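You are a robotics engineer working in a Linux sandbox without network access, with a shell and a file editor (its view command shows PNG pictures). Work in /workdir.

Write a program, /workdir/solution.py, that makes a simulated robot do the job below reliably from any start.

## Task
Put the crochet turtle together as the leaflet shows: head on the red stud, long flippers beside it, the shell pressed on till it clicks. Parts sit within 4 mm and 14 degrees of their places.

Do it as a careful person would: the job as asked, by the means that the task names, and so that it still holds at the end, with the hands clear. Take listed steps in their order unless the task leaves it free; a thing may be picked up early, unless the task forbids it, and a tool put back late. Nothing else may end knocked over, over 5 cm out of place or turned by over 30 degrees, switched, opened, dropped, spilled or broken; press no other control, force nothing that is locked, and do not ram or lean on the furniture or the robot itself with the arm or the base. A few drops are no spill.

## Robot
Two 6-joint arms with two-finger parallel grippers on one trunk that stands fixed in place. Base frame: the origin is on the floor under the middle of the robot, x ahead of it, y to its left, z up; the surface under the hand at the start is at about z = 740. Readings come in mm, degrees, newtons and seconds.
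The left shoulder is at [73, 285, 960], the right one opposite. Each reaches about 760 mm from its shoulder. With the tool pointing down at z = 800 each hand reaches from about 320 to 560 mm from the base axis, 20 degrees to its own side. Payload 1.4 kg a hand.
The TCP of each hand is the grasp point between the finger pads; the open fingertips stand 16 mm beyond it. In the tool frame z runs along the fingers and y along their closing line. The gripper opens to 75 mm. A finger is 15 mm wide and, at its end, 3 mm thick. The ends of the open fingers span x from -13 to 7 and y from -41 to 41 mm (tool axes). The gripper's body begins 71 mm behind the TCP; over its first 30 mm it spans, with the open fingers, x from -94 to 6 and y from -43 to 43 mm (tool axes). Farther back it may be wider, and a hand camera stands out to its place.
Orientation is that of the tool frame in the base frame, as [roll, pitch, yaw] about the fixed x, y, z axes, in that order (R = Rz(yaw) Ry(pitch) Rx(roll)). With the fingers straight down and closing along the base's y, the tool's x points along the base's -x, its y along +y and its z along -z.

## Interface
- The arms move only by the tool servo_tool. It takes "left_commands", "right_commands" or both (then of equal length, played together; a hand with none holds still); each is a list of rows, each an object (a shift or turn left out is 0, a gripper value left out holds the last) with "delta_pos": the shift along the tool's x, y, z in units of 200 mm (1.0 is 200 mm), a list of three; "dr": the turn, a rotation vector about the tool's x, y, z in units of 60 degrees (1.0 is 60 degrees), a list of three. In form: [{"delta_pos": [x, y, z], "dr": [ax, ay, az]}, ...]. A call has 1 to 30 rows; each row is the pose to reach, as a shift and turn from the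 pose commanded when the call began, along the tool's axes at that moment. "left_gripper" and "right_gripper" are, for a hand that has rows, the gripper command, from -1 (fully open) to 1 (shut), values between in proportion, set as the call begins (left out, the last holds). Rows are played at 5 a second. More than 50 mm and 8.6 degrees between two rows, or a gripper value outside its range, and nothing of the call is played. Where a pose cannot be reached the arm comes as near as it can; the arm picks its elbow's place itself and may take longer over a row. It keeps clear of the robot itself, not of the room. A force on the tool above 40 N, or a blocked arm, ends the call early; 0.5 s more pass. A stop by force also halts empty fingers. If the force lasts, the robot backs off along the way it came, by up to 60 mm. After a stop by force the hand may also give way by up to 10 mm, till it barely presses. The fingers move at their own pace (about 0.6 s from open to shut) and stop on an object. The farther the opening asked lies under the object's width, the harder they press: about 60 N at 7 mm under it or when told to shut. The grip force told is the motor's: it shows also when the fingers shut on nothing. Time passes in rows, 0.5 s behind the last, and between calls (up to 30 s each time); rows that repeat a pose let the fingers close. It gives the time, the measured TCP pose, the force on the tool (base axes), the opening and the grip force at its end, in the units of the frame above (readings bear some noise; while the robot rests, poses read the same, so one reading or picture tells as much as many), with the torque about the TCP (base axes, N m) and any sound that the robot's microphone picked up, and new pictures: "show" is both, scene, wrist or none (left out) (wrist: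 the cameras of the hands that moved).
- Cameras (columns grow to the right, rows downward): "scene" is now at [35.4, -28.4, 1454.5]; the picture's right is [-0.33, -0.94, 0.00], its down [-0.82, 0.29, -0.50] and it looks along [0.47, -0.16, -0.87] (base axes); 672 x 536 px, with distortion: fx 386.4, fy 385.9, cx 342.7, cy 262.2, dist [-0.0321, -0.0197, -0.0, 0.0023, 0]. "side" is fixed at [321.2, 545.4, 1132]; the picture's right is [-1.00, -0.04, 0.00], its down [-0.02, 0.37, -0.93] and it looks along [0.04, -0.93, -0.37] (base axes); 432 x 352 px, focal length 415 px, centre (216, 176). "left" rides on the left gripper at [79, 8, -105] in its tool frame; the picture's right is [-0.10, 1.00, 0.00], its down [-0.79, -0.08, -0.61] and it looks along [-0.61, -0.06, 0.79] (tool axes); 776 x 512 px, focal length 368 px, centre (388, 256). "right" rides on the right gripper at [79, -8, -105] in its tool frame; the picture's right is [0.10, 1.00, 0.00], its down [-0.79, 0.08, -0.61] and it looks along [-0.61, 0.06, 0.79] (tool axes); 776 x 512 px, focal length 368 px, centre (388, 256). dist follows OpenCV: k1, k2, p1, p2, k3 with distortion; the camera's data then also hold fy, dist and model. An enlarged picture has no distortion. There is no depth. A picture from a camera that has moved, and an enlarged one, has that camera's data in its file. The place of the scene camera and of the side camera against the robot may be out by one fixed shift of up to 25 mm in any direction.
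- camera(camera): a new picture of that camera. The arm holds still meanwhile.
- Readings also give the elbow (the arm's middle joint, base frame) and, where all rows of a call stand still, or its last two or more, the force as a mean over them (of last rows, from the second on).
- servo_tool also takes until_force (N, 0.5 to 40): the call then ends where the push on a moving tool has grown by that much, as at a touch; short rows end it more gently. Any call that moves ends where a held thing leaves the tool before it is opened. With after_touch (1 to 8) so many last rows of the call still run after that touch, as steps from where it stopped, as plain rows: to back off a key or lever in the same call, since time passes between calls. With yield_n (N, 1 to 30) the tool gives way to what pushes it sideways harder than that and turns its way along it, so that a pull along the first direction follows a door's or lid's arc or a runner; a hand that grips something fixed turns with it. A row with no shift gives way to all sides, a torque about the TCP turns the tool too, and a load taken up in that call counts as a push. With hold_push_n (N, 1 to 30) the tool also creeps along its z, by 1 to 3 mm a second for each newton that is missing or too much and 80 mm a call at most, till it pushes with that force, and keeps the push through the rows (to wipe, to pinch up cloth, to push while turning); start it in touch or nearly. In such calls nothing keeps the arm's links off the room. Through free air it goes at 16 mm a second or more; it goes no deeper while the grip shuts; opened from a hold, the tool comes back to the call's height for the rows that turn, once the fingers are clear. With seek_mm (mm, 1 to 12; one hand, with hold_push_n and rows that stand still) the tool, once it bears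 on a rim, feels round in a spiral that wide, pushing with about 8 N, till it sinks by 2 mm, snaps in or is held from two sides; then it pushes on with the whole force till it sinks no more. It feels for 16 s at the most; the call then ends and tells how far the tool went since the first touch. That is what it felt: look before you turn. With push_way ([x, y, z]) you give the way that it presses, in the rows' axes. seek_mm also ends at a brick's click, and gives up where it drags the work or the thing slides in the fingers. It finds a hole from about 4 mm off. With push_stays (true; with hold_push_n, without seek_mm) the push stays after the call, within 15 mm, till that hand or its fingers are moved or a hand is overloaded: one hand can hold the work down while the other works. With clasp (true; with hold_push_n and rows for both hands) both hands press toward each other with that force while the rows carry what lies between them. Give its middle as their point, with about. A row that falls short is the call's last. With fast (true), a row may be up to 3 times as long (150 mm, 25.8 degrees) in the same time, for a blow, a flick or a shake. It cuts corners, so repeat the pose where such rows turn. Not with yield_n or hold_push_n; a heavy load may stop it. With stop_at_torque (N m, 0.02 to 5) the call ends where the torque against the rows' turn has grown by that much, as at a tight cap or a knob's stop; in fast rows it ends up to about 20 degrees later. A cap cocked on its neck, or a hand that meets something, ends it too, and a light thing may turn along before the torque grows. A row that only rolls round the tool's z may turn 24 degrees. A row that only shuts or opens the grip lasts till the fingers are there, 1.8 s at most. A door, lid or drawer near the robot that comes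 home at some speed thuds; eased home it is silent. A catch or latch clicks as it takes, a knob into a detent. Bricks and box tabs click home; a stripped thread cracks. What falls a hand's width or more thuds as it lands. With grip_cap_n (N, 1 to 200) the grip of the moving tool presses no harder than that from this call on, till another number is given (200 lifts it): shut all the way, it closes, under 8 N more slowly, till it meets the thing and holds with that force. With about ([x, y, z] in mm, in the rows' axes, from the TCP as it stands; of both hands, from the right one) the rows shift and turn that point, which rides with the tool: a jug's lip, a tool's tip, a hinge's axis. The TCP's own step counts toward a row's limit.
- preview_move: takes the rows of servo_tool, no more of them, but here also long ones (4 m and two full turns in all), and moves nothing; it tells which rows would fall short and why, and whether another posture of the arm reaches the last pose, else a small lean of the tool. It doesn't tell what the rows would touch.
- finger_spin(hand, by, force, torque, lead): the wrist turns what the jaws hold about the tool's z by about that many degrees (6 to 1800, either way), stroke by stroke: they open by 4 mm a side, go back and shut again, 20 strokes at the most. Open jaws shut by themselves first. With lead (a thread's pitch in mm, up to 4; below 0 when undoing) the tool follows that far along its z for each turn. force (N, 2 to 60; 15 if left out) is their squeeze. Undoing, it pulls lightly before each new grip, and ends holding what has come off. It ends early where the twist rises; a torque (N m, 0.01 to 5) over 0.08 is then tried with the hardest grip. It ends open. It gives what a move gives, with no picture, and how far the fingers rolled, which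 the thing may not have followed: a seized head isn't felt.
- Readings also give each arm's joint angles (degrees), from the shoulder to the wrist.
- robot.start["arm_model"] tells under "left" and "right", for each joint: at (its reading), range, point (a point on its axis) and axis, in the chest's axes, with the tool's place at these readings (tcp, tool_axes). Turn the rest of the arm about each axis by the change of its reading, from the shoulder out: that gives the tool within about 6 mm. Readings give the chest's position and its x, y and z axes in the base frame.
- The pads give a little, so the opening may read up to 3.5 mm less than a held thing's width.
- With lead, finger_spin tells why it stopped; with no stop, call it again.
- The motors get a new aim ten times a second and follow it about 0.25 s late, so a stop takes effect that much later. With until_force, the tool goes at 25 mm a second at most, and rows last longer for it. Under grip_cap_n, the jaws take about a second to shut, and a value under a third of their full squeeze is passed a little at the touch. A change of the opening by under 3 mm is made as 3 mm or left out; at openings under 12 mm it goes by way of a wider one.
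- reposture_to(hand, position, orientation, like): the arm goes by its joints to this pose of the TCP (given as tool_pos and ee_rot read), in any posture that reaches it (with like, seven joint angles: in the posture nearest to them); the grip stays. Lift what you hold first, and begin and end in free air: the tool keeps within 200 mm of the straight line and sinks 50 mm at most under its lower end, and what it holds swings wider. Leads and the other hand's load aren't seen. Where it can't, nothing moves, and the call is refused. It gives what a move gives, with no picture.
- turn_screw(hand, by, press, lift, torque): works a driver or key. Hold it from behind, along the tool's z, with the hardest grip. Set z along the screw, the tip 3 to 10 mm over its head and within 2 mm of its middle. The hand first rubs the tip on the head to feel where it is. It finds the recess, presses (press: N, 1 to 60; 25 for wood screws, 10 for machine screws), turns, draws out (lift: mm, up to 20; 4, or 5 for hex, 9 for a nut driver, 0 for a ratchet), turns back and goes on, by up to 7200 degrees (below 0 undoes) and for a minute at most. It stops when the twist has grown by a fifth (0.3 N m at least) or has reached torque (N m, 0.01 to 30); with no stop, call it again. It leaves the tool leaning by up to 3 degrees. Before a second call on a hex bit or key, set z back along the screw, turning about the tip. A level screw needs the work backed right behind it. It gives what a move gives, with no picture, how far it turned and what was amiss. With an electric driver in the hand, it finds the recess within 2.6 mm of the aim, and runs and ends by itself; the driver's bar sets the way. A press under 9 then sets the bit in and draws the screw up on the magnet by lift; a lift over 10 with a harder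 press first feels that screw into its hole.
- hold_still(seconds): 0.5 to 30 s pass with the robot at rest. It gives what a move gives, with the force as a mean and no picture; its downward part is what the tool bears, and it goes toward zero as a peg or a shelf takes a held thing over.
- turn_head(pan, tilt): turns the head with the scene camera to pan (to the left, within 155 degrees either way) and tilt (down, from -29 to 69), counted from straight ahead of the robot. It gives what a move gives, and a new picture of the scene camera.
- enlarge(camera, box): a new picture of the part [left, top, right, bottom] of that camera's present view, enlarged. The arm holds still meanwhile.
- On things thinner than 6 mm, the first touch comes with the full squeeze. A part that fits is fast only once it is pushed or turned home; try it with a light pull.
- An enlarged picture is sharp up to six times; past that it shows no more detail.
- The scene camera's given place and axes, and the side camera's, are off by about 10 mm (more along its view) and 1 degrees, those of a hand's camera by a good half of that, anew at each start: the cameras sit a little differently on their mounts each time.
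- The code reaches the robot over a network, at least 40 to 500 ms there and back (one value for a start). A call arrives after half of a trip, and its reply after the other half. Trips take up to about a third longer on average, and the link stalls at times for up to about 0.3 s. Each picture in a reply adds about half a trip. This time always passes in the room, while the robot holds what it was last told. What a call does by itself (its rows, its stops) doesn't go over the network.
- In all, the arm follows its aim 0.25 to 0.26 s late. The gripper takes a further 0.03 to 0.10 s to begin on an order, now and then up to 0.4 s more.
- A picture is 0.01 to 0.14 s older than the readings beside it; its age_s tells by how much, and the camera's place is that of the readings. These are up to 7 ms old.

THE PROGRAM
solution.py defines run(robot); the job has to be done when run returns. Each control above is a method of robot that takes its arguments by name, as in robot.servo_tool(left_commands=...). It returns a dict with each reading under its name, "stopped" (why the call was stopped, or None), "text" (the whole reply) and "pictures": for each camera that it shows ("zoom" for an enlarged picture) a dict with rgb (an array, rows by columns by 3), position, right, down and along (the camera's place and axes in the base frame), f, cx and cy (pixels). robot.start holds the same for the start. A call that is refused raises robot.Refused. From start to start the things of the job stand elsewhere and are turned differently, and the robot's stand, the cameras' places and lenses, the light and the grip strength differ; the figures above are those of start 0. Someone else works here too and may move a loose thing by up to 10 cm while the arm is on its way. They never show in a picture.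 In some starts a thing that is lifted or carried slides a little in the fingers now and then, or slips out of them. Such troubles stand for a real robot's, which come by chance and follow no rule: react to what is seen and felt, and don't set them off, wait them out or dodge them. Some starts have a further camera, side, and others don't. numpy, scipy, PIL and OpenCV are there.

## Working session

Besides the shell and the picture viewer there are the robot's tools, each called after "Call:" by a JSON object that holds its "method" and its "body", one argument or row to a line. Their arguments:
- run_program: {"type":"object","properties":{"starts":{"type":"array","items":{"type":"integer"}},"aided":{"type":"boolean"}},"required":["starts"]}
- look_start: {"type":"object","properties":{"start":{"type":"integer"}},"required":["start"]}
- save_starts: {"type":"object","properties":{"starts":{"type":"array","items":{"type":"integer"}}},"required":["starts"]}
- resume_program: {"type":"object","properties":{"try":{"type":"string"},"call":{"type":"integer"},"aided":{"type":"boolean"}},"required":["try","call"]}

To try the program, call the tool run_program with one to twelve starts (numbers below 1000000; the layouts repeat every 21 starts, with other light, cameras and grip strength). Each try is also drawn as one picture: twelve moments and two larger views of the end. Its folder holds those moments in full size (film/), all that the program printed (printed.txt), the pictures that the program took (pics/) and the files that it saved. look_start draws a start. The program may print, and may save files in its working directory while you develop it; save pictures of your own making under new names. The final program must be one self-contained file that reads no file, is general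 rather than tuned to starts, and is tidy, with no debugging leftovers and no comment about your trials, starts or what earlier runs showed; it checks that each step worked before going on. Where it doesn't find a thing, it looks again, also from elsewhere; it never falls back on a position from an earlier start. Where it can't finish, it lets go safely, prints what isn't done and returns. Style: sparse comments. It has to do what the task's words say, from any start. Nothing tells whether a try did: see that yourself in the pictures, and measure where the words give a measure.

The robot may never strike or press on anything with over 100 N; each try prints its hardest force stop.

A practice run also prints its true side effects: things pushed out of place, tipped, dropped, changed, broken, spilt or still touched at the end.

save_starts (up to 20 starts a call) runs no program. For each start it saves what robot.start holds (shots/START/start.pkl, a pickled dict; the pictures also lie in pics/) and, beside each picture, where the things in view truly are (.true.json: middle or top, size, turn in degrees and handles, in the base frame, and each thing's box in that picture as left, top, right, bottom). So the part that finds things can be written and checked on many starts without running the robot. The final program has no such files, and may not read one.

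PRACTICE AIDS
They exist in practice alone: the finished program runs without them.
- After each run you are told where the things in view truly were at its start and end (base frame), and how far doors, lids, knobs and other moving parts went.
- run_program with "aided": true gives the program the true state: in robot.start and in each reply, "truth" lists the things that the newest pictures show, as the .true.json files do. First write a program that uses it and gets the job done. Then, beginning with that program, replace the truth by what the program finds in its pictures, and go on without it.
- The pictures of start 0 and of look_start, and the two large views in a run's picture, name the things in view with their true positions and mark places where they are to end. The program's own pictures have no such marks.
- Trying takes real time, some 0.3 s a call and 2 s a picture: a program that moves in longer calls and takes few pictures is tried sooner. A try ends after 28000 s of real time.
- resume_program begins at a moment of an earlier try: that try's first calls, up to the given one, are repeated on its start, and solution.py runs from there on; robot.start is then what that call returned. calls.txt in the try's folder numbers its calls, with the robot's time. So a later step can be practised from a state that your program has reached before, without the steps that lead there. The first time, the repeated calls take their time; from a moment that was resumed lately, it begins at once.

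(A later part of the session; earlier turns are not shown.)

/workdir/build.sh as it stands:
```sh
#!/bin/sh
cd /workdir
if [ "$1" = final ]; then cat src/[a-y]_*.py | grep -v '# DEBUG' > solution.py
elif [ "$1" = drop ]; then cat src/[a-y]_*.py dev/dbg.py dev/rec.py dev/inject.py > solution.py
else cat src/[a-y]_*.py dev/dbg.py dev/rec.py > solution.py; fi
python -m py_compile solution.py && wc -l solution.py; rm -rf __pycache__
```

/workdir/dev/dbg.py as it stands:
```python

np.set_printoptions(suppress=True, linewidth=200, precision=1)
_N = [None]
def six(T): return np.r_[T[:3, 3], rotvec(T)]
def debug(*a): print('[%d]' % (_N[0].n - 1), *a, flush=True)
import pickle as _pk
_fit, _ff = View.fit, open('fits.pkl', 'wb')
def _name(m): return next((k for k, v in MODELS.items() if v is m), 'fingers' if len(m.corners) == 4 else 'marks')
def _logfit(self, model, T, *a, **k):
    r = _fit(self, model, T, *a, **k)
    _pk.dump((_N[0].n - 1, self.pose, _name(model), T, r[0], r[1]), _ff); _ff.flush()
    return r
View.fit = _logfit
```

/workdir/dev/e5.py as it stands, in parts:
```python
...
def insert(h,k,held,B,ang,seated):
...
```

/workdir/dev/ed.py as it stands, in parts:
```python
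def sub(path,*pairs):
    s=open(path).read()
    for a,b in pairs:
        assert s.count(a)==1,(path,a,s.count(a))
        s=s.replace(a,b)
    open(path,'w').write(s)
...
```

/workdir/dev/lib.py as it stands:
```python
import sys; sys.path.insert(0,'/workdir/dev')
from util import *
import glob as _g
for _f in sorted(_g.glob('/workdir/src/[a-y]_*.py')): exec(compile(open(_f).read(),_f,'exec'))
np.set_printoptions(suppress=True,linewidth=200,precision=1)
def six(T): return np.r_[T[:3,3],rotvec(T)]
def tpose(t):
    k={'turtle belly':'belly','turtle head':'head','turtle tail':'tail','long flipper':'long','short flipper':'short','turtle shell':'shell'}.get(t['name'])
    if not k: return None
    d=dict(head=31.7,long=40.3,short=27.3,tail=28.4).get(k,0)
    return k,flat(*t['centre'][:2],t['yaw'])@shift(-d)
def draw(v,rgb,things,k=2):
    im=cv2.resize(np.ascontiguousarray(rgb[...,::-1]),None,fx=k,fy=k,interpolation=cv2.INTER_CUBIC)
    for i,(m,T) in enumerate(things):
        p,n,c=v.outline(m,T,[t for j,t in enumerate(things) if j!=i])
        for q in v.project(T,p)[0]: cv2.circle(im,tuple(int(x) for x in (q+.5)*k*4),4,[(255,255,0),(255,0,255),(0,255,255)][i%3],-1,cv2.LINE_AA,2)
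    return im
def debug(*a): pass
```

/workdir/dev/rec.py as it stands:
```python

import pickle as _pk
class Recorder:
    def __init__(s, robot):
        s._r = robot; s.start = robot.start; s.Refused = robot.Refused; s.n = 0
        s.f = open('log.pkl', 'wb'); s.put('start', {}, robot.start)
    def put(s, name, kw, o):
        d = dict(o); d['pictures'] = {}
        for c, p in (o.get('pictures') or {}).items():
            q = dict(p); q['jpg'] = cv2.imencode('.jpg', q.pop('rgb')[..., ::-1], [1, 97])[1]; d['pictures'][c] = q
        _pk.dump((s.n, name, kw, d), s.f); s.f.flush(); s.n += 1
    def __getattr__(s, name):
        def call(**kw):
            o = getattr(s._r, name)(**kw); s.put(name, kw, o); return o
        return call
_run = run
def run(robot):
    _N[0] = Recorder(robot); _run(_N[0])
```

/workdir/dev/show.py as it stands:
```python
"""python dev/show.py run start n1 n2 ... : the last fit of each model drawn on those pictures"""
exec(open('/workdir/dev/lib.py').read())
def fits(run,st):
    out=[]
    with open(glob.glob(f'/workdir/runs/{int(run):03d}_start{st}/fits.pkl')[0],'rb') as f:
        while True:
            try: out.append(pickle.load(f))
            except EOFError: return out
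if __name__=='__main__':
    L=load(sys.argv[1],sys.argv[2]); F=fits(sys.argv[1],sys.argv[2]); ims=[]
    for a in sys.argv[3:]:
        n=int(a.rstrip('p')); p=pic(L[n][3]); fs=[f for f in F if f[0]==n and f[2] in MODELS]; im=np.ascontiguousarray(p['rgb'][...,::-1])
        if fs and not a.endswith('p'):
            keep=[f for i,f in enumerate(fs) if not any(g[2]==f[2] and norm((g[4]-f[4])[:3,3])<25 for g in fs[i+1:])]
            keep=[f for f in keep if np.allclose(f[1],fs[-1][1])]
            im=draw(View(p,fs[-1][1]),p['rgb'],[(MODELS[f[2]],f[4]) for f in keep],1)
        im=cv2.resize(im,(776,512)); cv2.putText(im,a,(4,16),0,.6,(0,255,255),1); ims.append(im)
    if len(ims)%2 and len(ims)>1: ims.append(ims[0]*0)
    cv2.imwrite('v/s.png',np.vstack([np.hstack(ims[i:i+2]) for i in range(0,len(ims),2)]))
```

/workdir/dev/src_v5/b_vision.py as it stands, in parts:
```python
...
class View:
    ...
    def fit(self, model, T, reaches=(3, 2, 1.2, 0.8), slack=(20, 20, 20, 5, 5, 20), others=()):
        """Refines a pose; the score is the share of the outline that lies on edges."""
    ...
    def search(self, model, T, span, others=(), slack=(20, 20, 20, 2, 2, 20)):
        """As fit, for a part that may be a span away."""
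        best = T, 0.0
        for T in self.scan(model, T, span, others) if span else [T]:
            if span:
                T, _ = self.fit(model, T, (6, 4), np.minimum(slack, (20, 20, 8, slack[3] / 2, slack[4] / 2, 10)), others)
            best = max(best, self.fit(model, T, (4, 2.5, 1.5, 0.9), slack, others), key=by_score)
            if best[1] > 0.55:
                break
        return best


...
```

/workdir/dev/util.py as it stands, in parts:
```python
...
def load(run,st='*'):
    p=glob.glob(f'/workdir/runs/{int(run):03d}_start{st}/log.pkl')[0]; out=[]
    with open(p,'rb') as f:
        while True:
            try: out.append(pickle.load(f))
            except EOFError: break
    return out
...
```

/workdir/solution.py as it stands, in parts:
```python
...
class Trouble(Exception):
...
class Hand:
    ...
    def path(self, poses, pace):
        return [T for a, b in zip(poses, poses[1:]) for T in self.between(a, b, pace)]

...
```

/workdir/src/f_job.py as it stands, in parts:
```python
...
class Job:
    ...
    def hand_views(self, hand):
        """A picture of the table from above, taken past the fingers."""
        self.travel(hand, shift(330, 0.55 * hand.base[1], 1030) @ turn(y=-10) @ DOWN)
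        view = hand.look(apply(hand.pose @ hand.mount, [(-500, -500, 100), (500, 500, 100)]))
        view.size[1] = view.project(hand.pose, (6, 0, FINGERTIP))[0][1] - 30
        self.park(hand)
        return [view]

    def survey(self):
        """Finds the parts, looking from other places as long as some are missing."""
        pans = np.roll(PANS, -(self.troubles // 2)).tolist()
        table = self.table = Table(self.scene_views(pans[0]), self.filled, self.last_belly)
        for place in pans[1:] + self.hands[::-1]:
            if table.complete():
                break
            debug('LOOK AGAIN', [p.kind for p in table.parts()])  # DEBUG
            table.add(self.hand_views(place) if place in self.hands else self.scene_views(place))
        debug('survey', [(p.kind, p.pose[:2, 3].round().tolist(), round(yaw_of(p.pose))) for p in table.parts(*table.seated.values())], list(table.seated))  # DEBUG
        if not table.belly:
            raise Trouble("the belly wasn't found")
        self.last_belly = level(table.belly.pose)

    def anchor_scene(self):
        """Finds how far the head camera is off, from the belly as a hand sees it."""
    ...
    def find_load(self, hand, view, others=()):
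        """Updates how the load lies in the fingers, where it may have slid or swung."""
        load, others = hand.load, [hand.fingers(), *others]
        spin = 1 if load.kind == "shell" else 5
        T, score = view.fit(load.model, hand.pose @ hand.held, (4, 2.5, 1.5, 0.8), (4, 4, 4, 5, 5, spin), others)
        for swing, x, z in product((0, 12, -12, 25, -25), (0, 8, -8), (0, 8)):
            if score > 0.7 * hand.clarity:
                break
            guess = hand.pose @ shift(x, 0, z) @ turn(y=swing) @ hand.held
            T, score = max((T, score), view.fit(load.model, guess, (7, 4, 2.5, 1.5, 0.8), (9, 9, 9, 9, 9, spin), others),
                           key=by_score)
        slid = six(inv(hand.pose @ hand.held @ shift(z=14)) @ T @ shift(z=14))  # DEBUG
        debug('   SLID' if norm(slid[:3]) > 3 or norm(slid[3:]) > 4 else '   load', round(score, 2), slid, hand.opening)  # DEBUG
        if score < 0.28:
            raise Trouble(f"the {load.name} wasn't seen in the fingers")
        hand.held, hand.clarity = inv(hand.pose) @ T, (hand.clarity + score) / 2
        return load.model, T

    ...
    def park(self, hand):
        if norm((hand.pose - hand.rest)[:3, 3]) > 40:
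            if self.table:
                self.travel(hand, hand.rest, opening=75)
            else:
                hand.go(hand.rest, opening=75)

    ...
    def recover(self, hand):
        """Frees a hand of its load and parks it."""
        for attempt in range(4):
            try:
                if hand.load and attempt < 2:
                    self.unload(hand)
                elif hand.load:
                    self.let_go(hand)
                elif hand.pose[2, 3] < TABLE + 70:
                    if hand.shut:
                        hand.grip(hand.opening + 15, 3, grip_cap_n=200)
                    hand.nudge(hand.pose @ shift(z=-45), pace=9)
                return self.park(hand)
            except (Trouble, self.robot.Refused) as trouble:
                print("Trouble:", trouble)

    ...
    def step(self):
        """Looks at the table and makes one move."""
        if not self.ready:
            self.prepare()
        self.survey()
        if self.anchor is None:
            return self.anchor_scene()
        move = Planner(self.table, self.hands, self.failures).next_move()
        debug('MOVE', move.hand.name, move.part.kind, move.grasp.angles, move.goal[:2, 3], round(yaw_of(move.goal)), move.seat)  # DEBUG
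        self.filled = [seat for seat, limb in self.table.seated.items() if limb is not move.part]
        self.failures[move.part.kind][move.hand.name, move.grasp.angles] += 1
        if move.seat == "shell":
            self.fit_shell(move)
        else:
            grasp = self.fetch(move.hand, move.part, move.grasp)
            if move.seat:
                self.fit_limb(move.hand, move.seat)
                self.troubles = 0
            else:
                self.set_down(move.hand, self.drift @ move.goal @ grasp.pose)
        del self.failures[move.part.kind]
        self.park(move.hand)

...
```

```bash
cd /workdir && export OMP_NUM_THREADS=1 OPENBLAS_NUM_THREADS=1 && python dev/show.py 20 26 301p 303p 314p 325p
```

```text
(no output)
```

View /workdir/v/s.png

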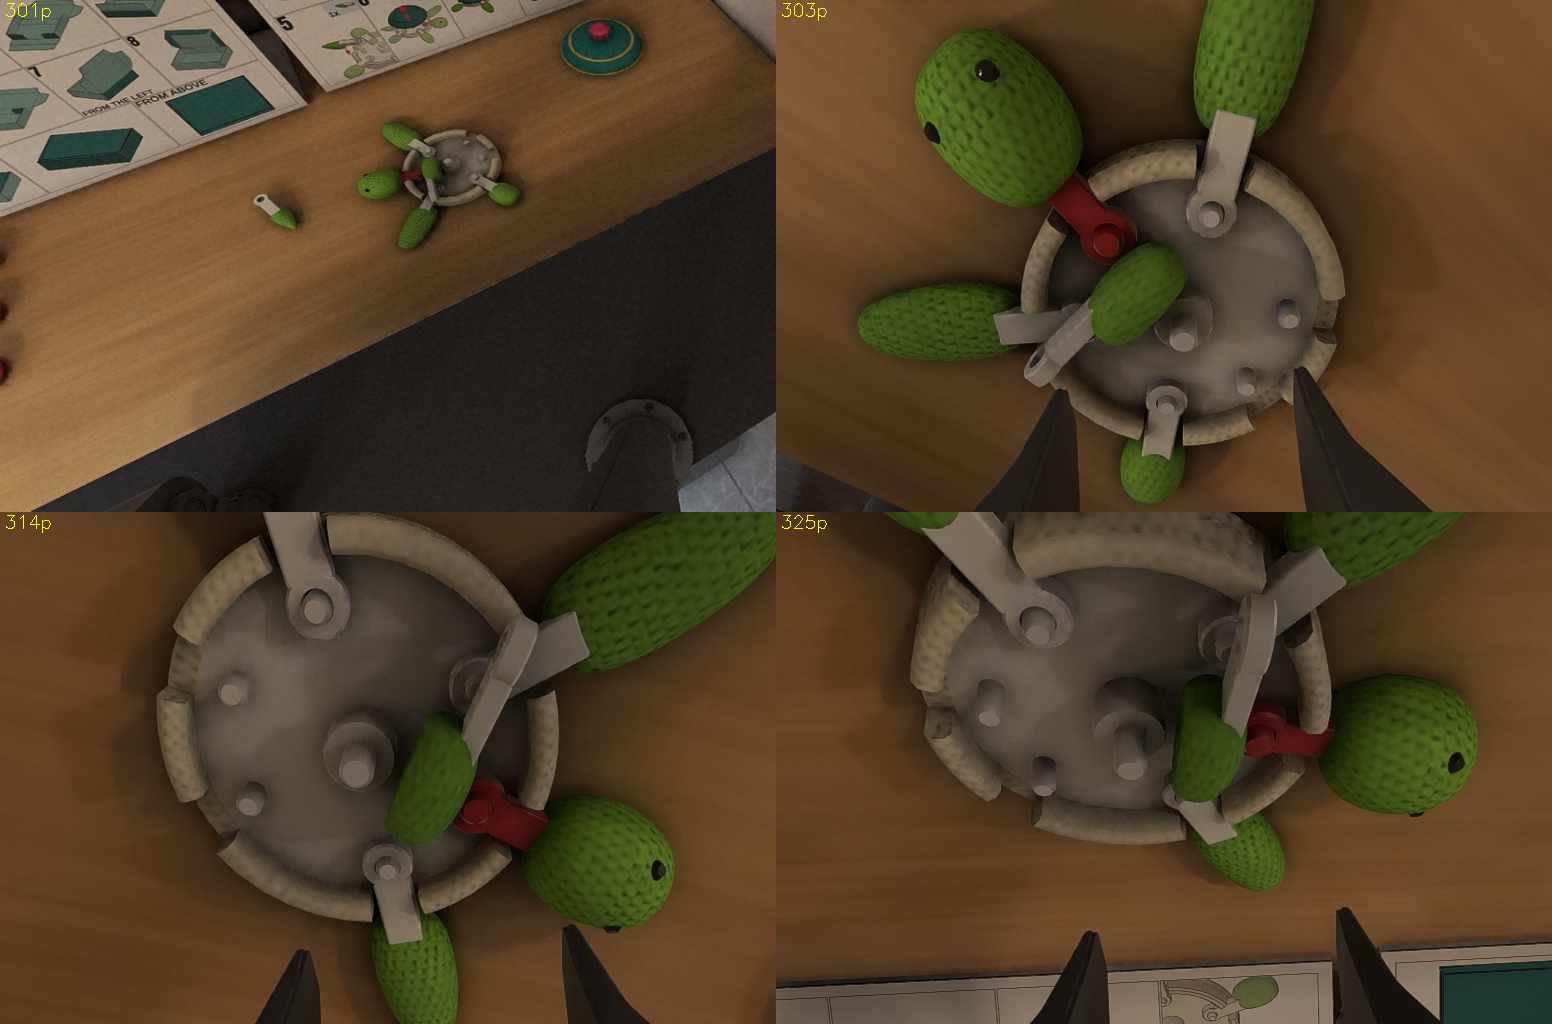

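```bash
cd /workdir && for s in 22 26 27 25 31 34; do echo "== $s"; grep -v option runs/020_start$s/printed.txt | grep -B7 -m1 "isn't where" | cut -c1-200; done
```

```text
== 22
[111] seat costs [[inf, inf, inf, 0.0, inf], [1.2, 0.7, 0.0, inf, 0.0]]
[111] MOVE left long (180, 0, 0) [314.  35.] 90 None
[111]  travel left 1 0 13
[114]  sight left long 0.6 [  8.9 -11.7  32.2 -32.8  20.6   6.2] z 32.2 tilt 38.7
[115]  sight left belly 0.63 [12.7  0.4  7.  -2.7  1.1  1.8] z 6.8 tilt 3.0
[115]  roomiest [75  0  8] 0.4666666666666667
[117]  sight left long 0.14 [ 5.4 -1.2  4.8 -0.1 -0.1 -1.1] z 34.7 tilt 38.7
Trouble: the long flipper isn't where it was seen
== 26
[186]  set down [-1.1  0.4 -3.1 -0.2 -0.3 -0.1] [-0.6, 0.7, 2.3]
[188]  travel left 1 0 32
[192] survey [('belly', [384.0, 39.0], 74), ('shell', [497.0, -236.0], 0), ('short', [267.0, 137.0], -97), ('tail', [449.0, 261.0], -158), ('long', [321.0, -65.0], -119), ('short', [484.0, 154.0], 88)
[192] seat costs [[0.0, 0.0, inf, 0.0], [inf, inf, 0.0, inf]]
[192] MOVE left long (0, 0, 0) [383.6  38.6] 74 ('long', -54)
[192]  travel left 1 0 16
[195]  sight left long 0.07 [ 19.8 -25.1  18.7   1.6  15.8  14.6] z 18.7 tilt 15.8
Trouble: the long flipper isn't where it was seen
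== 27
[184]  set down [-0.4  0.6  0.6 -0.1  0.1 -0.1] [-6.0, 0.0, 2.0]
[186]  travel left 1 0 32
[189] survey [('belly', [379.0, 158.0], 46), ('shell', [451.0, -358.0], 0), ('short', [476.0, 90.0], -117), ('long', [528.0, 198.0], 89), ('short', [290.0, -38.0], 112), ('tail', [396.0, 25.0], -98)] 
[189] seat costs [[0.0, inf, 0.0, 0.0], [inf, 0.5, inf, inf]]
[189] MOVE left long (0, 0, 0) [378.5 157.9] 46 ('long', -54)
[189]  travel left 1 0 25
[191]  sight left long 0.22 [ 54.5   5.6  -8.2   0.  -14.1   3.7] z -8.2 tilt 14.1
Trouble: the long flipper isn't where it was seen
== 25
[9]  travel right 1 0 31
[12] anchor [-11.4 -14.5   3.5]
[14] survey [('belly', [368.0, -229.0], -102), ('shell', [544.0, -358.0], 0), ('short', [404.0, -38.0], 143), ('short', [282.0, -129.0], 83), ('tail', [557.0, 105.0], -122), ('head', [309.0, -362.0], 
[14] seat costs [[inf, inf, inf, inf, inf, inf], [0.0, 0.0, inf, 0.0, 0.0, 0.0]]
[14] MOVE right belly (20, 0, 0) [ 370. -160.] -48 None
[14]  travel right 1 0 31
[16]  sight right belly 0.04 [7.9 1.6 1.6 0.7 0.1 2.8] z 1.5 tilt 0.5
Trouble: the belly isn't where it was seen
== 31
[31]  set down [-0.3 -1.2 -0.  -0.2 -0.2  0.1] [0.4, 0.2, 1.3]
[33]  travel right 1 0 31
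[36] survey [('belly', [413.0, -109.0], -154), ('shell', [495.0, -333.0], 0), ('long', [264.0, 36.0], 90), ('long', [384.0, -247.0], -158), ('short', [331.0, 4.0], 96), ('short', [235.0, -195.0], -62)
[36] seat costs [[inf, inf, inf, inf, 0.9, inf], [inf, 0.6, 0.1, 0.0, 0.0, inf]]
[36] MOVE right belly (160, 0, 0) [ 382. -120.] 136 None
[36]  travel right 1 0 31
[38]  sight right belly 0.06 [  8.7 -39.7  -2.7  -0.5  -0.3   5.2] z -2.7 tilt 0.7
Trouble: the belly isn't where it was seen
== 34
Trouble: test drop
[343]  travel right 1 0 31
[346] survey [('belly', [381.0, -19.0], -74), ('shell', [527.0, -248.0], 0), ('tail', [398.0, 31.0], -135)] [('head', 0), ('long', 54), ('long', -54), ('short', 130), ('short', -130)]
[346] seat costs [[inf], [0.7]]
[346] MOVE left tail (180, 0, 0) [305.  79.] 120 None
[346]  travel left 1 0 26
[348]  sight left tail 0.2 [-26.3  10.6 -26.    1.1 -15.    7.9] z -8.0 tilt 15.1
Trouble: the tail isn't where it was seen
```

```bash
cd /workdir && cp -r src dev/src_v6 && ./build.sh final && awk 'length>120{print FILENAME": "FNR": "length}' solution.py; python -m pyflakes solution.py 2>&1 | head; python -m pycodestyle --max-line-length=120 solution.py 2>&1 | head; grep -n "debug\|six(\|DEBUG\|print" solution.py; cat > /tmp/unused.py <<'EOF'
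import ast,collections
t=ast.parse(open('/workdir/solution.py').read())
loads=collections.Counter()
for n in ast.walk(t):
    if isinstance(n,ast.Name) and isinstance(n.ctx,ast.Load): loads[n.id]+=1
    if isinstance(n,ast.Attribute) and isinstance(n.ctx,ast.Load): loads[n.attr]+=1
for n in ast.walk(t):
    if isinstance(n,(ast.FunctionDef,ast.ClassDef)) and not loads[n.name] and not n.name.startswith('__'): print('unused def',n.name)
    if isinstance(n,ast.Attribute) and isinstance(n.ctx,ast.Store) and not loads[n.attr]: print('unused attr',n.attr,n.lineno)
    if isinstance(n,ast.FunctionDef):
        l={m.id for m in ast.walk(n) if isinstance(m,ast.Name) and isinstance(m.ctx,ast.Load)}
        for m in ast.walk(n):
            if isinstance(m,ast.Name) and isinstance(m.ctx,ast.Store) and m.id not in l and m.id!='_': print('unused var',n.name,m.id,m.lineno)
        for a in n.args.args:
            if a.arg not in l and a.arg!='self': print('unused arg',n.name,a.arg)
for n in t.body:
    if isinstance(n,ast.Assign):
        for m in ast.walk(n):
            if isinstance(m,ast.Name) and isinstance(m.ctx,ast.Store) and not loads[m.id]: print('unused const',m.id)
    if isinstance(n,(ast.Import,ast.ImportFrom)):
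        for a in n.names:
            if not loads[a.asname or a.name]: print('unused import',a.name)
EOF
python /tmp/unused.py
```

```text
1422 solution.py
solution.py: 303: 121
solution.py: 1085: 121
python3.13: No module named pyflakes
python3.13: No module named pycodestyle
1371:                print("Trouble:", trouble)
1410:                print("Trouble:", trouble)
1415:                return print("The turtle is finished.")
1418:        print("Not fitted:", ", ".join([NAMES[seat[0]] for seat in SEATS if seat not in self.filled] + ["shell"]))
```

```bash
cd /workdir && cat > /tmp/e.py <<'EOF'
import sys; sys.path.insert(0,'dev')
from ed import *
sub('src/b_vision.py',('''        best = T, 0.0
''','''        best, stiffer = (T, 0.0), np.minimum(slack, (20, 20, 8, slack[3] / 2, slack[4] / 2, 10))
'''),("np.minimum(slack, (20, 20, 8, slack[3] / 2, slack[4] / 2, 10)), others)","stiffer, others)"))
sub('src/f_job.py',('''            T, score = max((T, score), view.fit(load.model, guess, (7, 4, 2.5, 1.5, 0.8), (9, 9, 9, 9, 9, spin), others),
                           key=by_score)
''','''            found = view.fit(load.model, guess, (7, 4, 2.5, 1.5, 0.8), (9, 9, 9, 9, 9, spin), others)
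            T, score = max((T, score), found, key=by_score)
'''),
('''        if not table.belly:
            raise Trouble("the belly wasn't found")''','''        if not table.belly:
            raise Trouble("the belly wasn't found")'''),
('''                return print("The turtle is finished.")
''','''                print("The turtle is finished.")
                return
'''),
('''                return self.park(hand)
''','''                self.park(hand)
                return
'''),
('''            return self.anchor_scene()
''','''            self.anchor_scene()
            return
'''))
EOF
python /tmp/e.py && ./build.sh final && awk 'length>120{print FILENAME": "FNR": "length}' solution.py; ls runs/020_start26; ls runs | tail -3; cp solution.py dev/final_a.py
```

```text
1425 solution.py
calls.txt
film
film.png
fits.pkl
log.pkl
pics
printed.txt
solution.py
020_start31
020_start33
020_start34
```

Call:
{"method": "run_program", "body": {
  "starts": [52,54,57,58,59,60,61,62,63,64,65,66]
}}

```text
start 52: the program ran to its end; ended at 629 s after 433 calls; force stops 0; side effects: none; picture: runs/021_start52/film.png
truly, at the start (base frame, mm): turtle belly middle [409.0, -110.0, 757.0], turned -155.0 degrees; turtle head middle [241.0, -439.0, 758.0], turned 97.0 degrees; turtle tail middle [401.0, 152.0, 748.0], turned -35.0 degrees; long flipper middle [264.0, 78.0, 749.0], turned 89.0 degrees; short flipper middle [327.0, 32.0, 750.0], turned 95.0 degrees; long flipper middle [342.0, -261.0, 749.0], turned -159.0 degrees; short flipper middle [269.0, -121.0, 750.0], turned -16.0 degrees; turtle shell middle [488.0, -335.0, 770.0], turned -178.0 degrees; skein middle [365.0, 465.0, 753.0], turned -60.0 degrees; leaflet middle [680.0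, -202.0, 873.0], turned -91.0 degrees; skein middle [445.0, 465.0, 753.0], turned -20.0 degrees; leaflet middle [689.0, 280.0, 873.0], turned -90.0 degrees
truly, at the end (base frame, mm): turtle belly middle [382.0, -119.0, 757.0], turned 134.0 degrees; turtle head middle [333.0, -67.0, 759.0], turned 133.0 degrees; turtle tail middle [429.0, -168.0, 748.0], turned -46.0 degrees; long flipper middle [396.0, -41.0, 749.0], turned 80.0 degrees; short flipper middle [374.0, -186.0, 750.0], turned -96.0 degrees; long flipper middle [303.0, -130.0, 749.0], turned -172.0 degrees; short flipper middle [449.0, -115.0, 750.0], turned 4.0 degrees; turtle shell middle [382.0, -119.0, 792.0], turned -148.0 degrees; skein middle [365.0, 465.0, 753.0], turned -60.0 degrees; skein middle [445.0, 465.0, 753.0], turned -20.0 degrees
truly, parts that move: teal kit box right side turns from 90 (shut) to 0 (open) degrees: 0 at the start, 0 to 0 on the way, 0 at the end; teal kit box right front ear turns from 90 (shut) to 0 (open) degrees: -0 at the start, -0 to -0 on the way, -0 at the end; teal kit box right back ear turns from 90 (shut) to 0 (open) degrees: 0 at the start, 0 to 0 on the way, 0 at the end
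The turtle is finished.

start 54: the program ran to its end; ended at 961 s after 508 calls; force stops 0; side effects: none; picture: runs/021_start54/film.png
truly, at the start (base frame, mm): turtle belly middle [412.0, -49.0, 757.0], turned -71.0 degrees; turtle head middle [249.0, -235.0, 758.0], turned 37.0 degrees; turtle tail middle [463.0, 189.0, 748.0], turned -8.0 degrees; long flipper middle [379.0, 231.0, 749.0], turned -83.0 degrees; short flipper middle [492.0, 95.0, 750.0], turned 142.0 degrees; long flipper middle [351.0, -262.0, 749.0], turned -73.0 degrees; short flipper middle [275.0, 66.0, 750.0], turned 172.0 degrees; turtle shell middle [481.0, -290.0, 770.0], turned 106.0 degrees; leaflet middle [689.0, -80.0, 873.0], turned -90.0 degrees; leaflet middle [689.0, 380.0, 873.0], turned -90.0 degrees; skein middle [365.0, 565.0, 753.0], turned -60.0 degrees; skein middle [445.0, 565.0, 753.0], turned -20.0 degrees
truly, at the end (base frame, mm): turtle belly middle [382.0, -27.0, 757.0], turned -23.0 degrees; turtle head middle [448.0, -57.0, 759.0], turned -25.0 degrees; turtle tail middle [320.0, -1.0, 748.0], turned 157.0 degrees; long flipper middle [451.0, 12.0, 749.0], turned 29.0 degrees; short flipper middle [363.0, 37.0, 750.0], turned 106.0 degrees; long flipper middle [400.0, -105.0, 749.0], turned -76.0 degrees; short flipper middle [321.0, -58.0, 750.0], turned -153.0 degrees; turtle shell middle [382.0, -27.0, 792.0], turned 146.0 degrees
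truly, parts that move: teal kit box right side turns from 90 (shut) to 0 (open) degrees: 0 at the start, 0 to 0 on the way, 0 at the end; teal kit box right front ear turns from 90 (shut) to 0 (open) degrees: -0 at the start, -0 to -0 on the way, -0 at the end
Trouble: the belly isn't where it was seen
Trouble: the belly isn't where it was seen
Trouble: the belly isn't where it was seen
Trouble: the belly isn't where it was seen
The turtle is finished.

start 57: the program ran to its end; ended at 522 s after 361 calls; force stops 0; side effects: none; picture: runs/021_start57/film.png
truly, at the start (base frame, mm): turtle belly middle [460.0, -18.0, 757.0], turned 2.0 degrees; turtle head middle [340.0, -276.0, 758.0], turned -102.0 degrees; turtle tail middle [569.0, 130.0, 748.0], turned -85.0 degrees; long flipper middle [385.0, 250.0, 749.0], turned -92.0 degrees; short flipper middle [457.0, 103.0, 750.0], turned 23.0 degrees; long flipper middle [426.0, -201.0, 749.0], turned -103.0 degrees; short flipper middle [341.0, 29.0, 750.0], turned -84.0 degrees; turtle shell middle [533.0, -259.0, 770.0], turned 91.0 degrees; leaflet middle [736.0, -137.0, 873.0], turned -90.0 degrees
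truly, at the end (base frame, mm): turtle belly middle [382.0, -35.0, 757.0], turned -83.0 degrees; turtle head middle [390.0, -106.0, 759.0], turned -82.0 degrees; turtle tail middle [374.0, 33.0, 748.0], turned 96.0 degrees; long flipper middle [323.0, -89.0, 749.0], turned -138.0 degrees; short flipper middle [326.0, 1.0, 750.0], turned 148.0 degrees; long flipper middle [452.0, -74.0, 749.0], turned -29.0 degrees; short flipper middle [428.0, 13.0, 750.0], turned 45.0 degrees; turtle shell middle [382.0, -35.0, 792.0], turned 30.0 degrees; skein middle [415.0, 515.0, 753.0], turned -60.0 degrees
truly, parts that move: teal kit box right front ear turns from 90 (shut) to 0 (open) degrees: -0 at the start, -0 to -0 on the way, -0 at the end; teal kit box right side turns from 90 (shut) to 0 (open) degrees: 0 at the start, 0 to 0 on the way, 0 at the end; teal kit box right back ear turns from 90 (shut) to 0 (open) degrees: 0 at the start, 0 to 0 on the way, 0 at the end; teal kit box right lid wing turns from 90 (shut) to 0 (open) degrees: 0 at the start, 0 to 0 on the way, 0 at the end
The turtle is finished.

start 58: the program ran to its end; ended at 616 s after 454 calls; force stops 0; side effects: none; picture: runs/021_start58/film.png
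truly, at the start (base frame, mm): turtle belly middle [331.0, -47.0, 757.0], turned 87.0 degrees; turtle head middle [330.0, -165.0, 758.0], turned 172.0 degrees; turtle tail middle [220.0, -26.0, 748.0], turned 86.0 degrees; long flipper middle [330.0, 246.0, 749.0], turned 164.0 degrees; short flipper middle [473.0, 67.0, 750.0], turned 50.0 degrees; long flipper middle [287.0, -278.0, 749.0], turned -155.0 degrees; short flipper middle [360.0, 124.0, 750.0], turned -29.0 degrees; turtle shell middle [485.0, -240.0, 770.0], turned -172.0 degrees; leaflet middle [689.0, 380.0, 873.0], turned -90.0 degrees; skein middle [365.0, 565.0, 753.0], turned -60.0 degrees; skein middle [445.0, 565.0, 753.0], turned -20.0 degrees
truly, at the end (base frame, mm): turtle belly middle [373.0, -4.0, 757.0], turned -69.0 degrees; turtle head middle [399.0, -71.0, 759.0], turned -70.0 degrees; turtle tail middle [349.0, 59.0, 748.0], turned 111.0 degrees; long flipper middle [451.0, -25.0, 749.0], turned -15.0 degrees; short flipper middle [310.0, 17.0, 750.0], turned 161.0 degrees; long flipper middle [329.0, -72.0, 749.0], turned -123.0 degrees; short flipper middle [406.0, 55.0, 750.0], turned 61.0 degrees; turtle shell middle [373.0, -4.0, 792.0], turned -102.0 degrees
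truly, parts that move: teal kit box right front ear turns from 90 (shut) to 0 (open) degrees: -0 at the start, -0 to -0 on the way, -0 at the end; teal kit box right side turns from 90 (shut) to 0 (open) degrees: 0 at the start, 0 to 0 on the way, 0 at the end; teal kit box right back ear turns from 90 (shut) to 0 (open) degrees: 0 at the start, 0 to 0 on the way, 0 at the end
The turtle is finished.

start 59: the program ran to its end; ended at 672 s after 458 calls; force stops 0; side effects: none; picture: runs/021_start59/film.png
truly, at the start (base frame, mm): turtle belly middle [535.0, -23.0, 757.0], turned -88.0 degrees; turtle head middle [462.0, -151.0, 758.0], turned 18.0 degrees; turtle tail middle [570.0, 193.0, 748.0], turned 44.0 degrees; long flipper middle [342.0, 189.0, 749.0], turned 114.0 degrees; short flipper middle [433.0, 60.0, 750.0], turned -72.0 degrees; long flipper middle [375.0, -257.0, 749.0], turned 80.0 degrees; short flipper middle [336.0, -45.0, 750.0], turned 133.0 degrees; turtle shell middle [553.0, -332.0, 770.0], turned 179.0 degrees; skein middle [415.0, 565.0, 753.0], turned -60.0 degrees; leaflet middle [739.0, 380.0, 873.0], turned -90.0 degrees; skein middle [495.0, 565.0, 753.0], turned -20.0 degrees
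truly, at the end (base frame, mm): turtle belly middle [384.0, -28.0, 757.0], turned -73.0 degrees; turtle head middle [405.0, -97.0, 759.0], turned -73.0 degrees; turtle tail middle [365.0, 37.0, 748.0], turned 106.0 degrees; long flipper middle [335.0, -91.0, 749.0], turned -128.0 degrees; short flipper middle [422.0, 28.0, 750.0], turned 56.0 degrees; long flipper middle [459.0, -56.0, 749.0], turned -21.0 degrees; short flipper middle [323.0, -2.0, 750.0], turned 157.0 degrees; turtle shell middle [384.0, -28.0, 792.0], turned -161.0 degrees
Trouble: the right arm was stopped: stopped in row 3 (right hand): the held thing left the tool; the commanded pose is now the measured one
The turtle is finished.

start 60: the program ran to its end; ended at 648 s after 399 calls; force stops 0; side effects: none; picture: runs/021_start60/film.png
truly, at the start (base frame, mm): turtle belly middle [324.0, -238.0, 757.0], turned -10.0 degrees; turtle head middle [336.0, -372.0, 758.0], turned 35.0 degrees; turtle tail middle [424.0, -108.0, 748.0], turned -81.0 degrees; long flipper middle [376.0, 8.0, 749.0], turned -86.0 degrees; short flipper middle [570.0, 37.0, 750.0], turned 27.0 degrees; long flipper middle [535.0, -300.0, 749.0], turned 75.0 degrees; short flipper middle [510.0, -123.0, 750.0], turned 148.0 degrees; turtle shell middle [491.0, -431.0, 770.0], turned 177.0 degrees; leaflet middle [741.0, -287.0, 873.0], turned -91.0 degrees
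truly, at the end (base frame, mm): turtle belly middle [391.0, -169.0, 757.0], turned 126.0 degrees; turtle head middle [348.0, -111.0, 759.0], turned 127.0 degrees; turtle tail middle [431.0, -224.0, 748.0], turned -54.0 degrees; long flipper middle [311.0, -168.0, 749.0], turned 180.0 degrees; short flipper middle [457.0, -173.0, 750.0], turned -4.0 degrees; long flipper middle [415.0, -92.0, 749.0], turned 72.0 degrees; short flipper middle [375.0, -234.0, 750.0], turned -103.0 degrees; turtle shell middle [391.0, -169.0, 792.0], turned 178.0 degrees; skein middle [415.0, 415.0, 753.0], turned -60.0 degrees; skein middle [495.0, 415.0, 753.0], turned -20.0 degrees; teal kit box right front ear middle [354.0, 510.0, 741.0], turned to -0.0 degrees (shut 90.0, open 0.0)
truly, parts that move: teal kit box right front ear turns from 90 (shut) to 0 (open) degrees: -0 at the start, -0 to -0 on the way, -0 at the end; teal kit box right side turns from 90 (shut) to 0 (open) degrees: 0 at the start, 0 to 0 on the way, 0 at the end
Trouble: the right arm was stopped: stopped in row 16 (right hand): the held thing left the tool; the commanded pose is now the measured one
Trouble: the short flipper isn't where it was seen
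Trouble: the short flipper isn't where it was seen
The turtle is finished.

start 61: the program ran to its end; ended at 726 s after 442 calls; force stops 0; side effects: none; picture: runs/021_start61/film.png
truly, at the start (base frame, mm): turtle belly middle [579.0, -101.0, 757.0], turned 3.0 degrees; turtle head middle [425.0, -410.0, 758.0], turned 61.0 degrees; turtle tail middle [372.0, 115.0, 748.0], turned 118.0 degrees; long flipper middle [422.0, -72.0, 749.0], turned -130.0 degrees; short flipper middle [554.0, 38.0, 750.0], turned 97.0 degrees; long flipper middle [565.0, -279.0, 749.0], turned 175.0 degrees; short flipper middle [454.0, -187.0, 750.0], turned 142.0 degrees; turtle shell middle [579.0, -399.0, 770.0], turned 149.0 degrees; skein middle [465.0, 415.0, 753.0], turned -60.0 degrees
truly, at the end (base frame, mm): turtle belly middle [379.0, -45.0, 757.0], turned -81.0 degrees; turtle head middle [390.0, -116.0, 759.0], turned -81.0 degrees; turtle tail middle [369.0, 22.0, 748.0], turned 99.0 degrees; long flipper middle [451.0, -81.0, 749.0], turned -27.0 degrees; short flipper middle [321.0, -11.0, 750.0], turned 149.0 degrees; long flipper middle [324.0, -103.0, 749.0], turned -133.0 degrees; short flipper middle [424.0, 5.0, 750.0], turned 48.0 degrees; turtle shell middle [379.0, -45.0, 792.0], turned -111.0 degrees; skein middle [465.0, 415.0, 753.0], turned -60.0 degrees
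truly, parts that move: teal kit box right side turns from 90 (shut) to 0 (open) degrees: 0 at the start, 0 to 0 on the way, 0 at the end; teal kit box right front ear turns from 90 (shut) to 0 (open) degrees: -0 at the start, -0 to -0 on the way, -0 at the end; teal kit box right back ear turns from 90 (shut) to 0 (open) degrees: 0 at the start, 0 to 0 on the way, 0 at the end
Trouble: the belly isn't where it was seen
The turtle is finished.

start 62: the program ran to its end; ended at 546 s after 429 calls; force stops 0; side effects: none; picture: runs/021_start62/film.png
truly, at the start (base frame, mm): turtle belly middle [472.0, -140.0, 757.0], turned 25.0 degrees; turtle head middle [335.0, -232.0, 758.0], turned 95.0 degrees; turtle tail middle [479.0, 128.0, 748.0], turned 159.0 degrees; long flipper middle [326.0, 166.0, 749.0], turned 108.0 degrees; short flipper middle [414.0, 26.0, 750.0], turned 87.0 degrees; long flipper middle [292.0, -357.0, 749.0], turned -69.0 degrees; short flipper middle [320.0, -99.0, 750.0], turned -161.0 degrees; turtle shell middle [480.0, -355.0, 770.0], turned -51.0 degrees; skein middle [365.0, 415.0, 753.0], turned -60.0 degrees; skein middle [445.0, 415.0, 753.0], turned -20.0 degrees; leaflet middle [689.0, 230.0, 873.0], turned -90.0 degrees; skein middle [525.0, 415.0, 753.0], turned 20.0 degrees; leaflet middle [689.0, -230.0, 873.0], turned -90.0 degrees; teal kit box right front ear middle [304.0, 510.0, 741.0], turned to -0.0 degrees (shut 90.0, open 0.0); teal kit box right side middle [399.0, 510.0, 741.0], turned to 0.0 degrees (shut 90.0, open 0.0)
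truly, at the end (base frame, mm): turtle belly middle [379.0, -100.0, 757.0], turned 153.0 degrees; turtle head middle [316.0, -67.0, 759.0], turned 152.0 degrees; turtle tail middle [440.0, -130.0, 748.0], turned -27.0 degrees; long flipper middle [307.0, -133.0, 749.0], turned -157.0 degrees; short flipper middle [441.0, -74.0, 750.0], turned 22.0 degrees; long flipper middle [367.0, -21.0, 749.0], turned 98.0 degrees; short flipper middle [395.0, -165.0, 750.0], turned -76.0 degrees; turtle shell middle [379.0, -100.0, 792.0], turned -20.0 degrees; skein middle [365.0, 415.0, 753.0], turned -60.0 degrees; skein middle [445.0, 415.0, 753.0], turned -20.0 degrees; skein middle [525.0, 415.0, 753.0], turned 20.0 degrees; teal kit box right front ear middle [304.0, 510.0, 741.0], turned to -0.0 degrees (shut 90.0, open 0.0); teal kit box right side middle [399.0, 510.0, 741.0], turned to 0.0 degrees (shut 90.0, open 0.0)
truly, parts that move: teal kit box right front ear turns from 90 (shut) to 0 (open) degrees: -0 at the start, -0 to -0 on the way, -0 at the end; teal kit box right side turns from 90 (shut) to 0 (open) degrees: 0 at the start, 0 to 0 on the way, 0 at the end; teal kit box right back ear turns from 90 (shut) to 0 (open) degrees: 0 at the start, 0 to 0 on the way, 0 at the end; teal kit box right lid wing turns from 90 (shut) to 0 (open) degrees: 0 at the start, 0 to 0 on the way, 0 at the end
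The turtle is finished.

start 63: the program ran to its end; ended at 683 s after 429 calls; force stops 0; side effects: none; picture: runs/021_start63/film.png
truly, at the start (base frame, mm): turtle belly middle [493.0, -253.0, 757.0], turned 90.0 degrees; turtle head middle [359.0, -263.0, 758.0], turned -155.0 degrees; turtle tail middle [456.0, -30.0, 748.0], turned -171.0 degrees; long flipper middle [350.0, 76.0, 749.0], turned 91.0 degrees; short flipper middle [419.0, -106.0, 750.0], turned 22.0 degrees; long flipper middle [333.0, -392.0, 749.0], turned -114.0 degrees; short flipper middle [317.0, -88.0, 750.0], turned 46.0 degrees; turtle shell middle [546.0, -454.0, 770.0], turned 151.0 degrees
truly, at the end (base frame, mm): turtle belly middle [390.0, 36.0, 757.0], turned 80.0 degrees; turtle head middle [404.0, 105.0, 759.0], turned 77.0 degrees; turtle tail middle [378.0, -32.0, 748.0], turned -99.0 degrees; long flipper middle [336.0, 94.0, 749.0], turned 132.0 degrees; short flipper middle [433.0, -15.0, 750.0], turned -48.0 degrees; long flipper middle [462.0, 70.0, 749.0], turned 25.0 degrees; short flipper middle [332.0, 3.0, 750.0], turned -151.0 degrees; turtle shell middle [390.0, 36.0, 792.0], turned -158.0 degrees; skein middle [415.0, 415.0, 753.0], turned -60.0 degrees; skein middle [495.0, 415.0, 753.0], turned -20.0 degrees; teal kit box right front ear middle [354.0, 510.0, 741.0], turned to -0.0 degrees (shut 90.0, open 0.0)
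truly, parts that move: teal kit box right front ear turns from 90 (shut) to 0 (open) degrees: -0 at the start, -0 to -0 on the way, -0 at the end; teal kit box right side turns from 90 (shut) to 0 (open) degrees: 0 at the start, 0 to 0 on the way, 0 at the end; teal kit box right back ear turns from 90 (shut) to 0 (open) degrees: 0 at the start, 0 to 0 on the way, 0 at the end; teal kit box right lid wing turns from 90 (shut) to 0 (open) degrees: 0 at the start, 0 to 0 on the way, 0 at the end; teal kit box inner wall turns from 90 (shut) to 0 (open) degrees: -0 at the start, -0 to -0 on the way, -0 at the end
The turtle is finished.

start 64: the program ran to its end; ended at 454 s after 354 calls; force stops 0; side effects: none; picture: runs/021_start64/film.png
truly, at the start (base frame, mm): turtle belly middle [456.0, -68.0, 757.0], turned -135.0 degrees; turtle head middle [335.0, -282.0, 758.0], turned 17.0 degrees; turtle tail middle [599.0, 19.0, 748.0], turned 90.0 degrees; long flipper middle [320.0, 16.0, 749.0], turned 68.0 degrees; short flipper middle [416.0, 101.0, 750.0], turned 40.0 degrees; long flipper middle [418.0, -301.0, 749.0], turned -94.0 degrees; short flipper middle [308.0, -84.0, 750.0], turned -177.0 degrees; turtle shell middle [529.0, -371.0, 770.0], turned -76.0 degrees
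truly, at the end (base frame, mm): turtle belly middle [395.0, -105.0, 757.0], turned -33.0 degrees; turtle head middle [455.0, -145.0, 759.0], turned -34.0 degrees; turtle tail middle [338.0, -68.0, 748.0], turned 148.0 degrees; long flipper middle [470.0, -77.0, 749.0], turned 20.0 degrees; short flipper middle [330.0, -124.0, 750.0], turned -165.0 degrees; long flipper middle [399.0, -186.0, 749.0], turned -87.0 degrees; short flipper middle [387.0, -38.0, 750.0], turned 97.0 degrees; turtle shell middle [395.0, -105.0, 792.0], turned -105.0 degrees; skein middle [415.0, 465.0, 753.0], turned -60.0 degrees
truly, parts that move: teal kit box right side turns from 90 (shut) to 0 (open) degrees: 0 at the start, 0 to 0 on the way, 0 at the end; teal kit box right front ear turns from 90 (shut) to 0 (open) degrees: -0 at the start, -0 to -0 on the way, -0 at the end
The turtle is finished.

start 65: the program ran to its end; ended at 629 s after 448 calls; force stops 0; side effects: none; picture: runs/021_start65/film.png
truly, at the start (base frame, mm): turtle belly middle [444.0, 17.0, 757.0], turned -84.0 degrees; turtle head middle [343.0, -334.0, 758.0], turned 114.0 degrees; turtle tail middle [577.0, 11.0, 748.0], turned -5.0 degrees; long flipper middle [339.0, 202.0, 749.0], turned -21.0 degrees; short flipper middle [563.0, 157.0, 750.0], turned -125.0 degrees; long flipper middle [390.0, -128.0, 749.0], turned 89.0 degrees; short flipper middle [308.0, 29.0, 750.0], turned 148.0 degrees; turtle shell middle [523.0, -246.0, 770.0], turned -167.0 degrees; leaflet middle [739.0, -80.0, 873.0], turned -90.0 degrees
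truly, at the end (base frame, mm): turtle belly middle [379.0, 33.0, 757.0], turned 79.0 degrees; turtle head middle [394.0, 103.0, 759.0], turned 78.0 degrees; turtle tail middle [366.0, -33.0, 748.0], turned -101.0 degrees; long flipper middle [452.0, 66.0, 749.0], turned 25.0 degrees; short flipper middle [320.0, 1.0, 750.0], turned -151.0 degrees; long flipper middle [324.0, 91.0, 749.0], turned 133.0 degrees; short flipper middle [422.0, -19.0, 750.0], turned -51.0 degrees; turtle shell middle [379.0, 33.0, 792.0], turned -137.0 degrees
truly, parts that move: teal kit box right back ear turns from 90 (shut) to 0 (open) degrees: 0 at the start, 0 to 0 on the way, 0 at the end; teal kit box right side turns from 90 (shut) to 0 (open) degrees: 0 at the start, 0 to 0 on the way, 0 at the end
Trouble: the short flipper isn't where it was seen
The turtle is finished.

start 66: the program ran to its end; ended at 761 s after 522 calls; force stops 0; side effects: none; picture: runs/021_start66/film.png
truly, at the start (base frame, mm): turtle belly middle [421.0, -79.0, 757.0], turned -28.0 degrees; turtle head middle [262.0, -284.0, 758.0], turned 148.0 degrees; turtle tail middle [496.0, 88.0, 748.0], turned -152.0 degrees; long flipper middle [277.0, 176.0, 749.0], turned -143.0 degrees; short flipper middle [391.0, 72.0, 750.0], turned -84.0 degrees; long flipper middle [280.0, -176.0, 749.0], turned -132.0 degrees; short flipper middle [284.0, -37.0, 750.0], turned 25.0 degrees; turtle shell middle [481.0, -351.0, 770.0], turned 179.0 degrees; leaflet middle [678.0, -163.0, 873.0], turned -85.0 degrees; skein middle [365.0, 515.0, 753.0], turned -60.0 degrees
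truly, at the end (base frame, mm): turtle belly middle [383.0, -125.0, 757.0], turned -32.0 degrees; turtle head middle [444.0, -164.0, 759.0], turned -33.0 degrees; turtle tail middle [496.0, 88.0, 748.0], turned -152.0 degrees; long flipper middle [457.0, -96.0, 749.0], turned 22.0 degrees; short flipper middle [391.0, 72.0, 750.0], turned -84.0 degrees; long flipper middle [555.0, -154.0, 749.0], turned -88.0 degrees; short flipper middle [284.0, -37.0, 750.0], turned 25.0 degrees; turtle shell middle [481.0, -351.0, 770.0], turned 179.0 degrees; skein middle [365.0, 515.0, 753.0], turned -60.0 degrees
truly, parts that move: teal kit box right front ear turns from 90 (shut) to 0 (open) degrees: -0 at the start, -0 to -0 on the way, -0 at the end
Trouble: no way to move the long flipper was found
Trouble: no way to move the long flipper was found
Trouble: no way to move the long flipper was found
Trouble: no way to move the long flipper was found
Trouble: no way to move the long flipper was found
Trouble: no way to move the long flipper was found
Trouble: no way to move the long flipper was found
Trouble: no way to move the long flipper was found
Trouble: no way to move the long flipper was found
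Trouble: no way to move the long flipper was found
Trouble: no way to move the long flipper was found
Trouble: no way to move the long flipper was found
Trouble: no way to move the long flipper was found
Trouble: no way to move the long flipper was found
Trouble: no way to move the long flipper was found
Not fitted: long flipper, short flipper, short flipper, tail, shell
```

View /workdir/runs/021_start66/film.png

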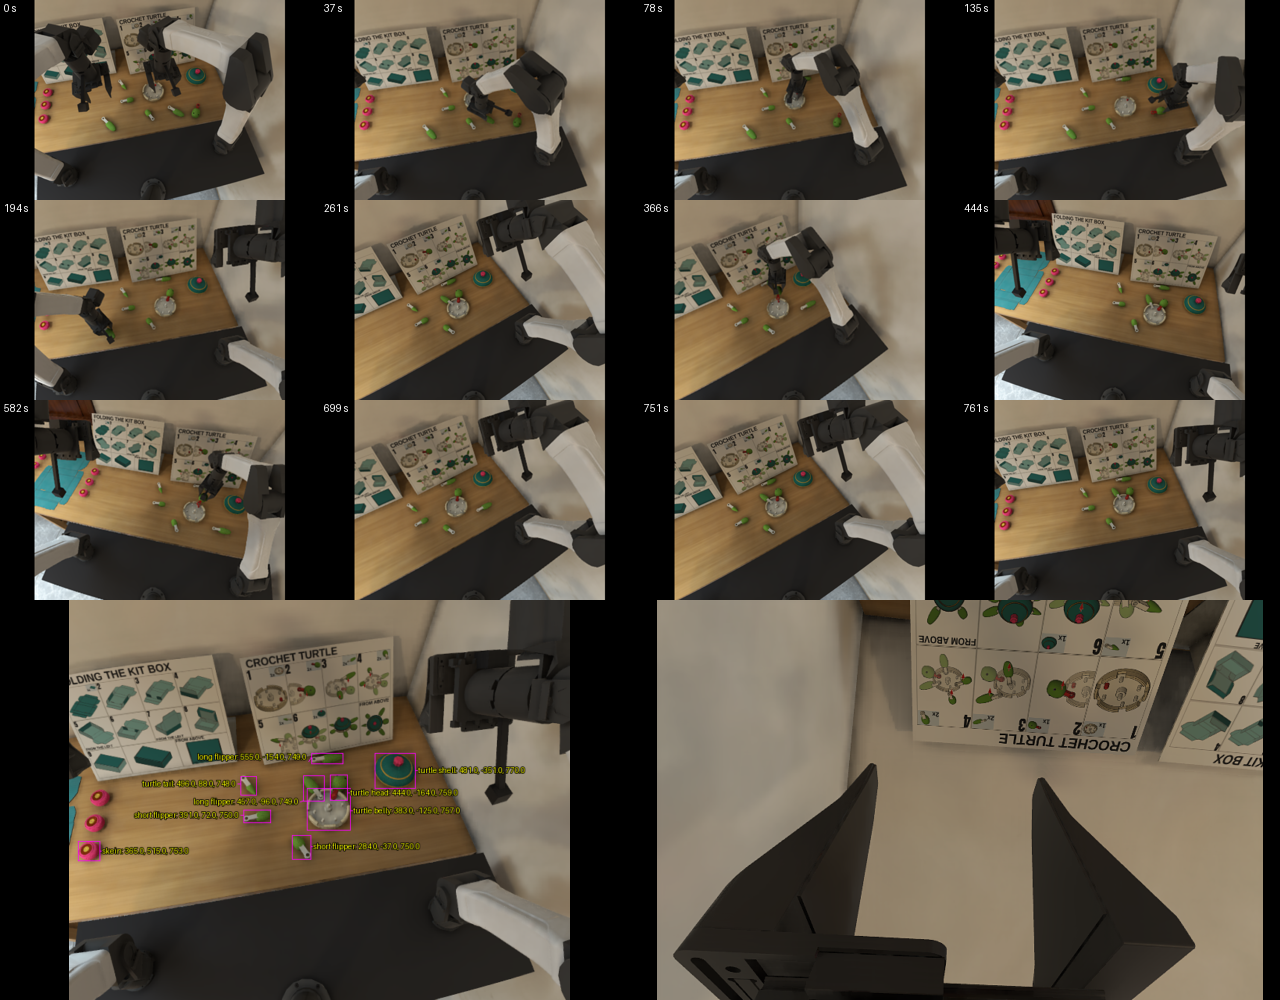

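```bash
cd /workdir && ./build.sh && ls runs/021_start66/pics | wc -l && awk '{print $1,$4}' runs/021_start66/calls.txt | grep turn_head | tr '\n' ' '
```

```text
1480 solution.py
422
5 turn_head 171 turn_head 250 turn_head 292 turn_head 297 turn_head 400 turn_head 447 turn_head 505 turn_head 510 turn_head 515 turn_head 520 turn_head 
```

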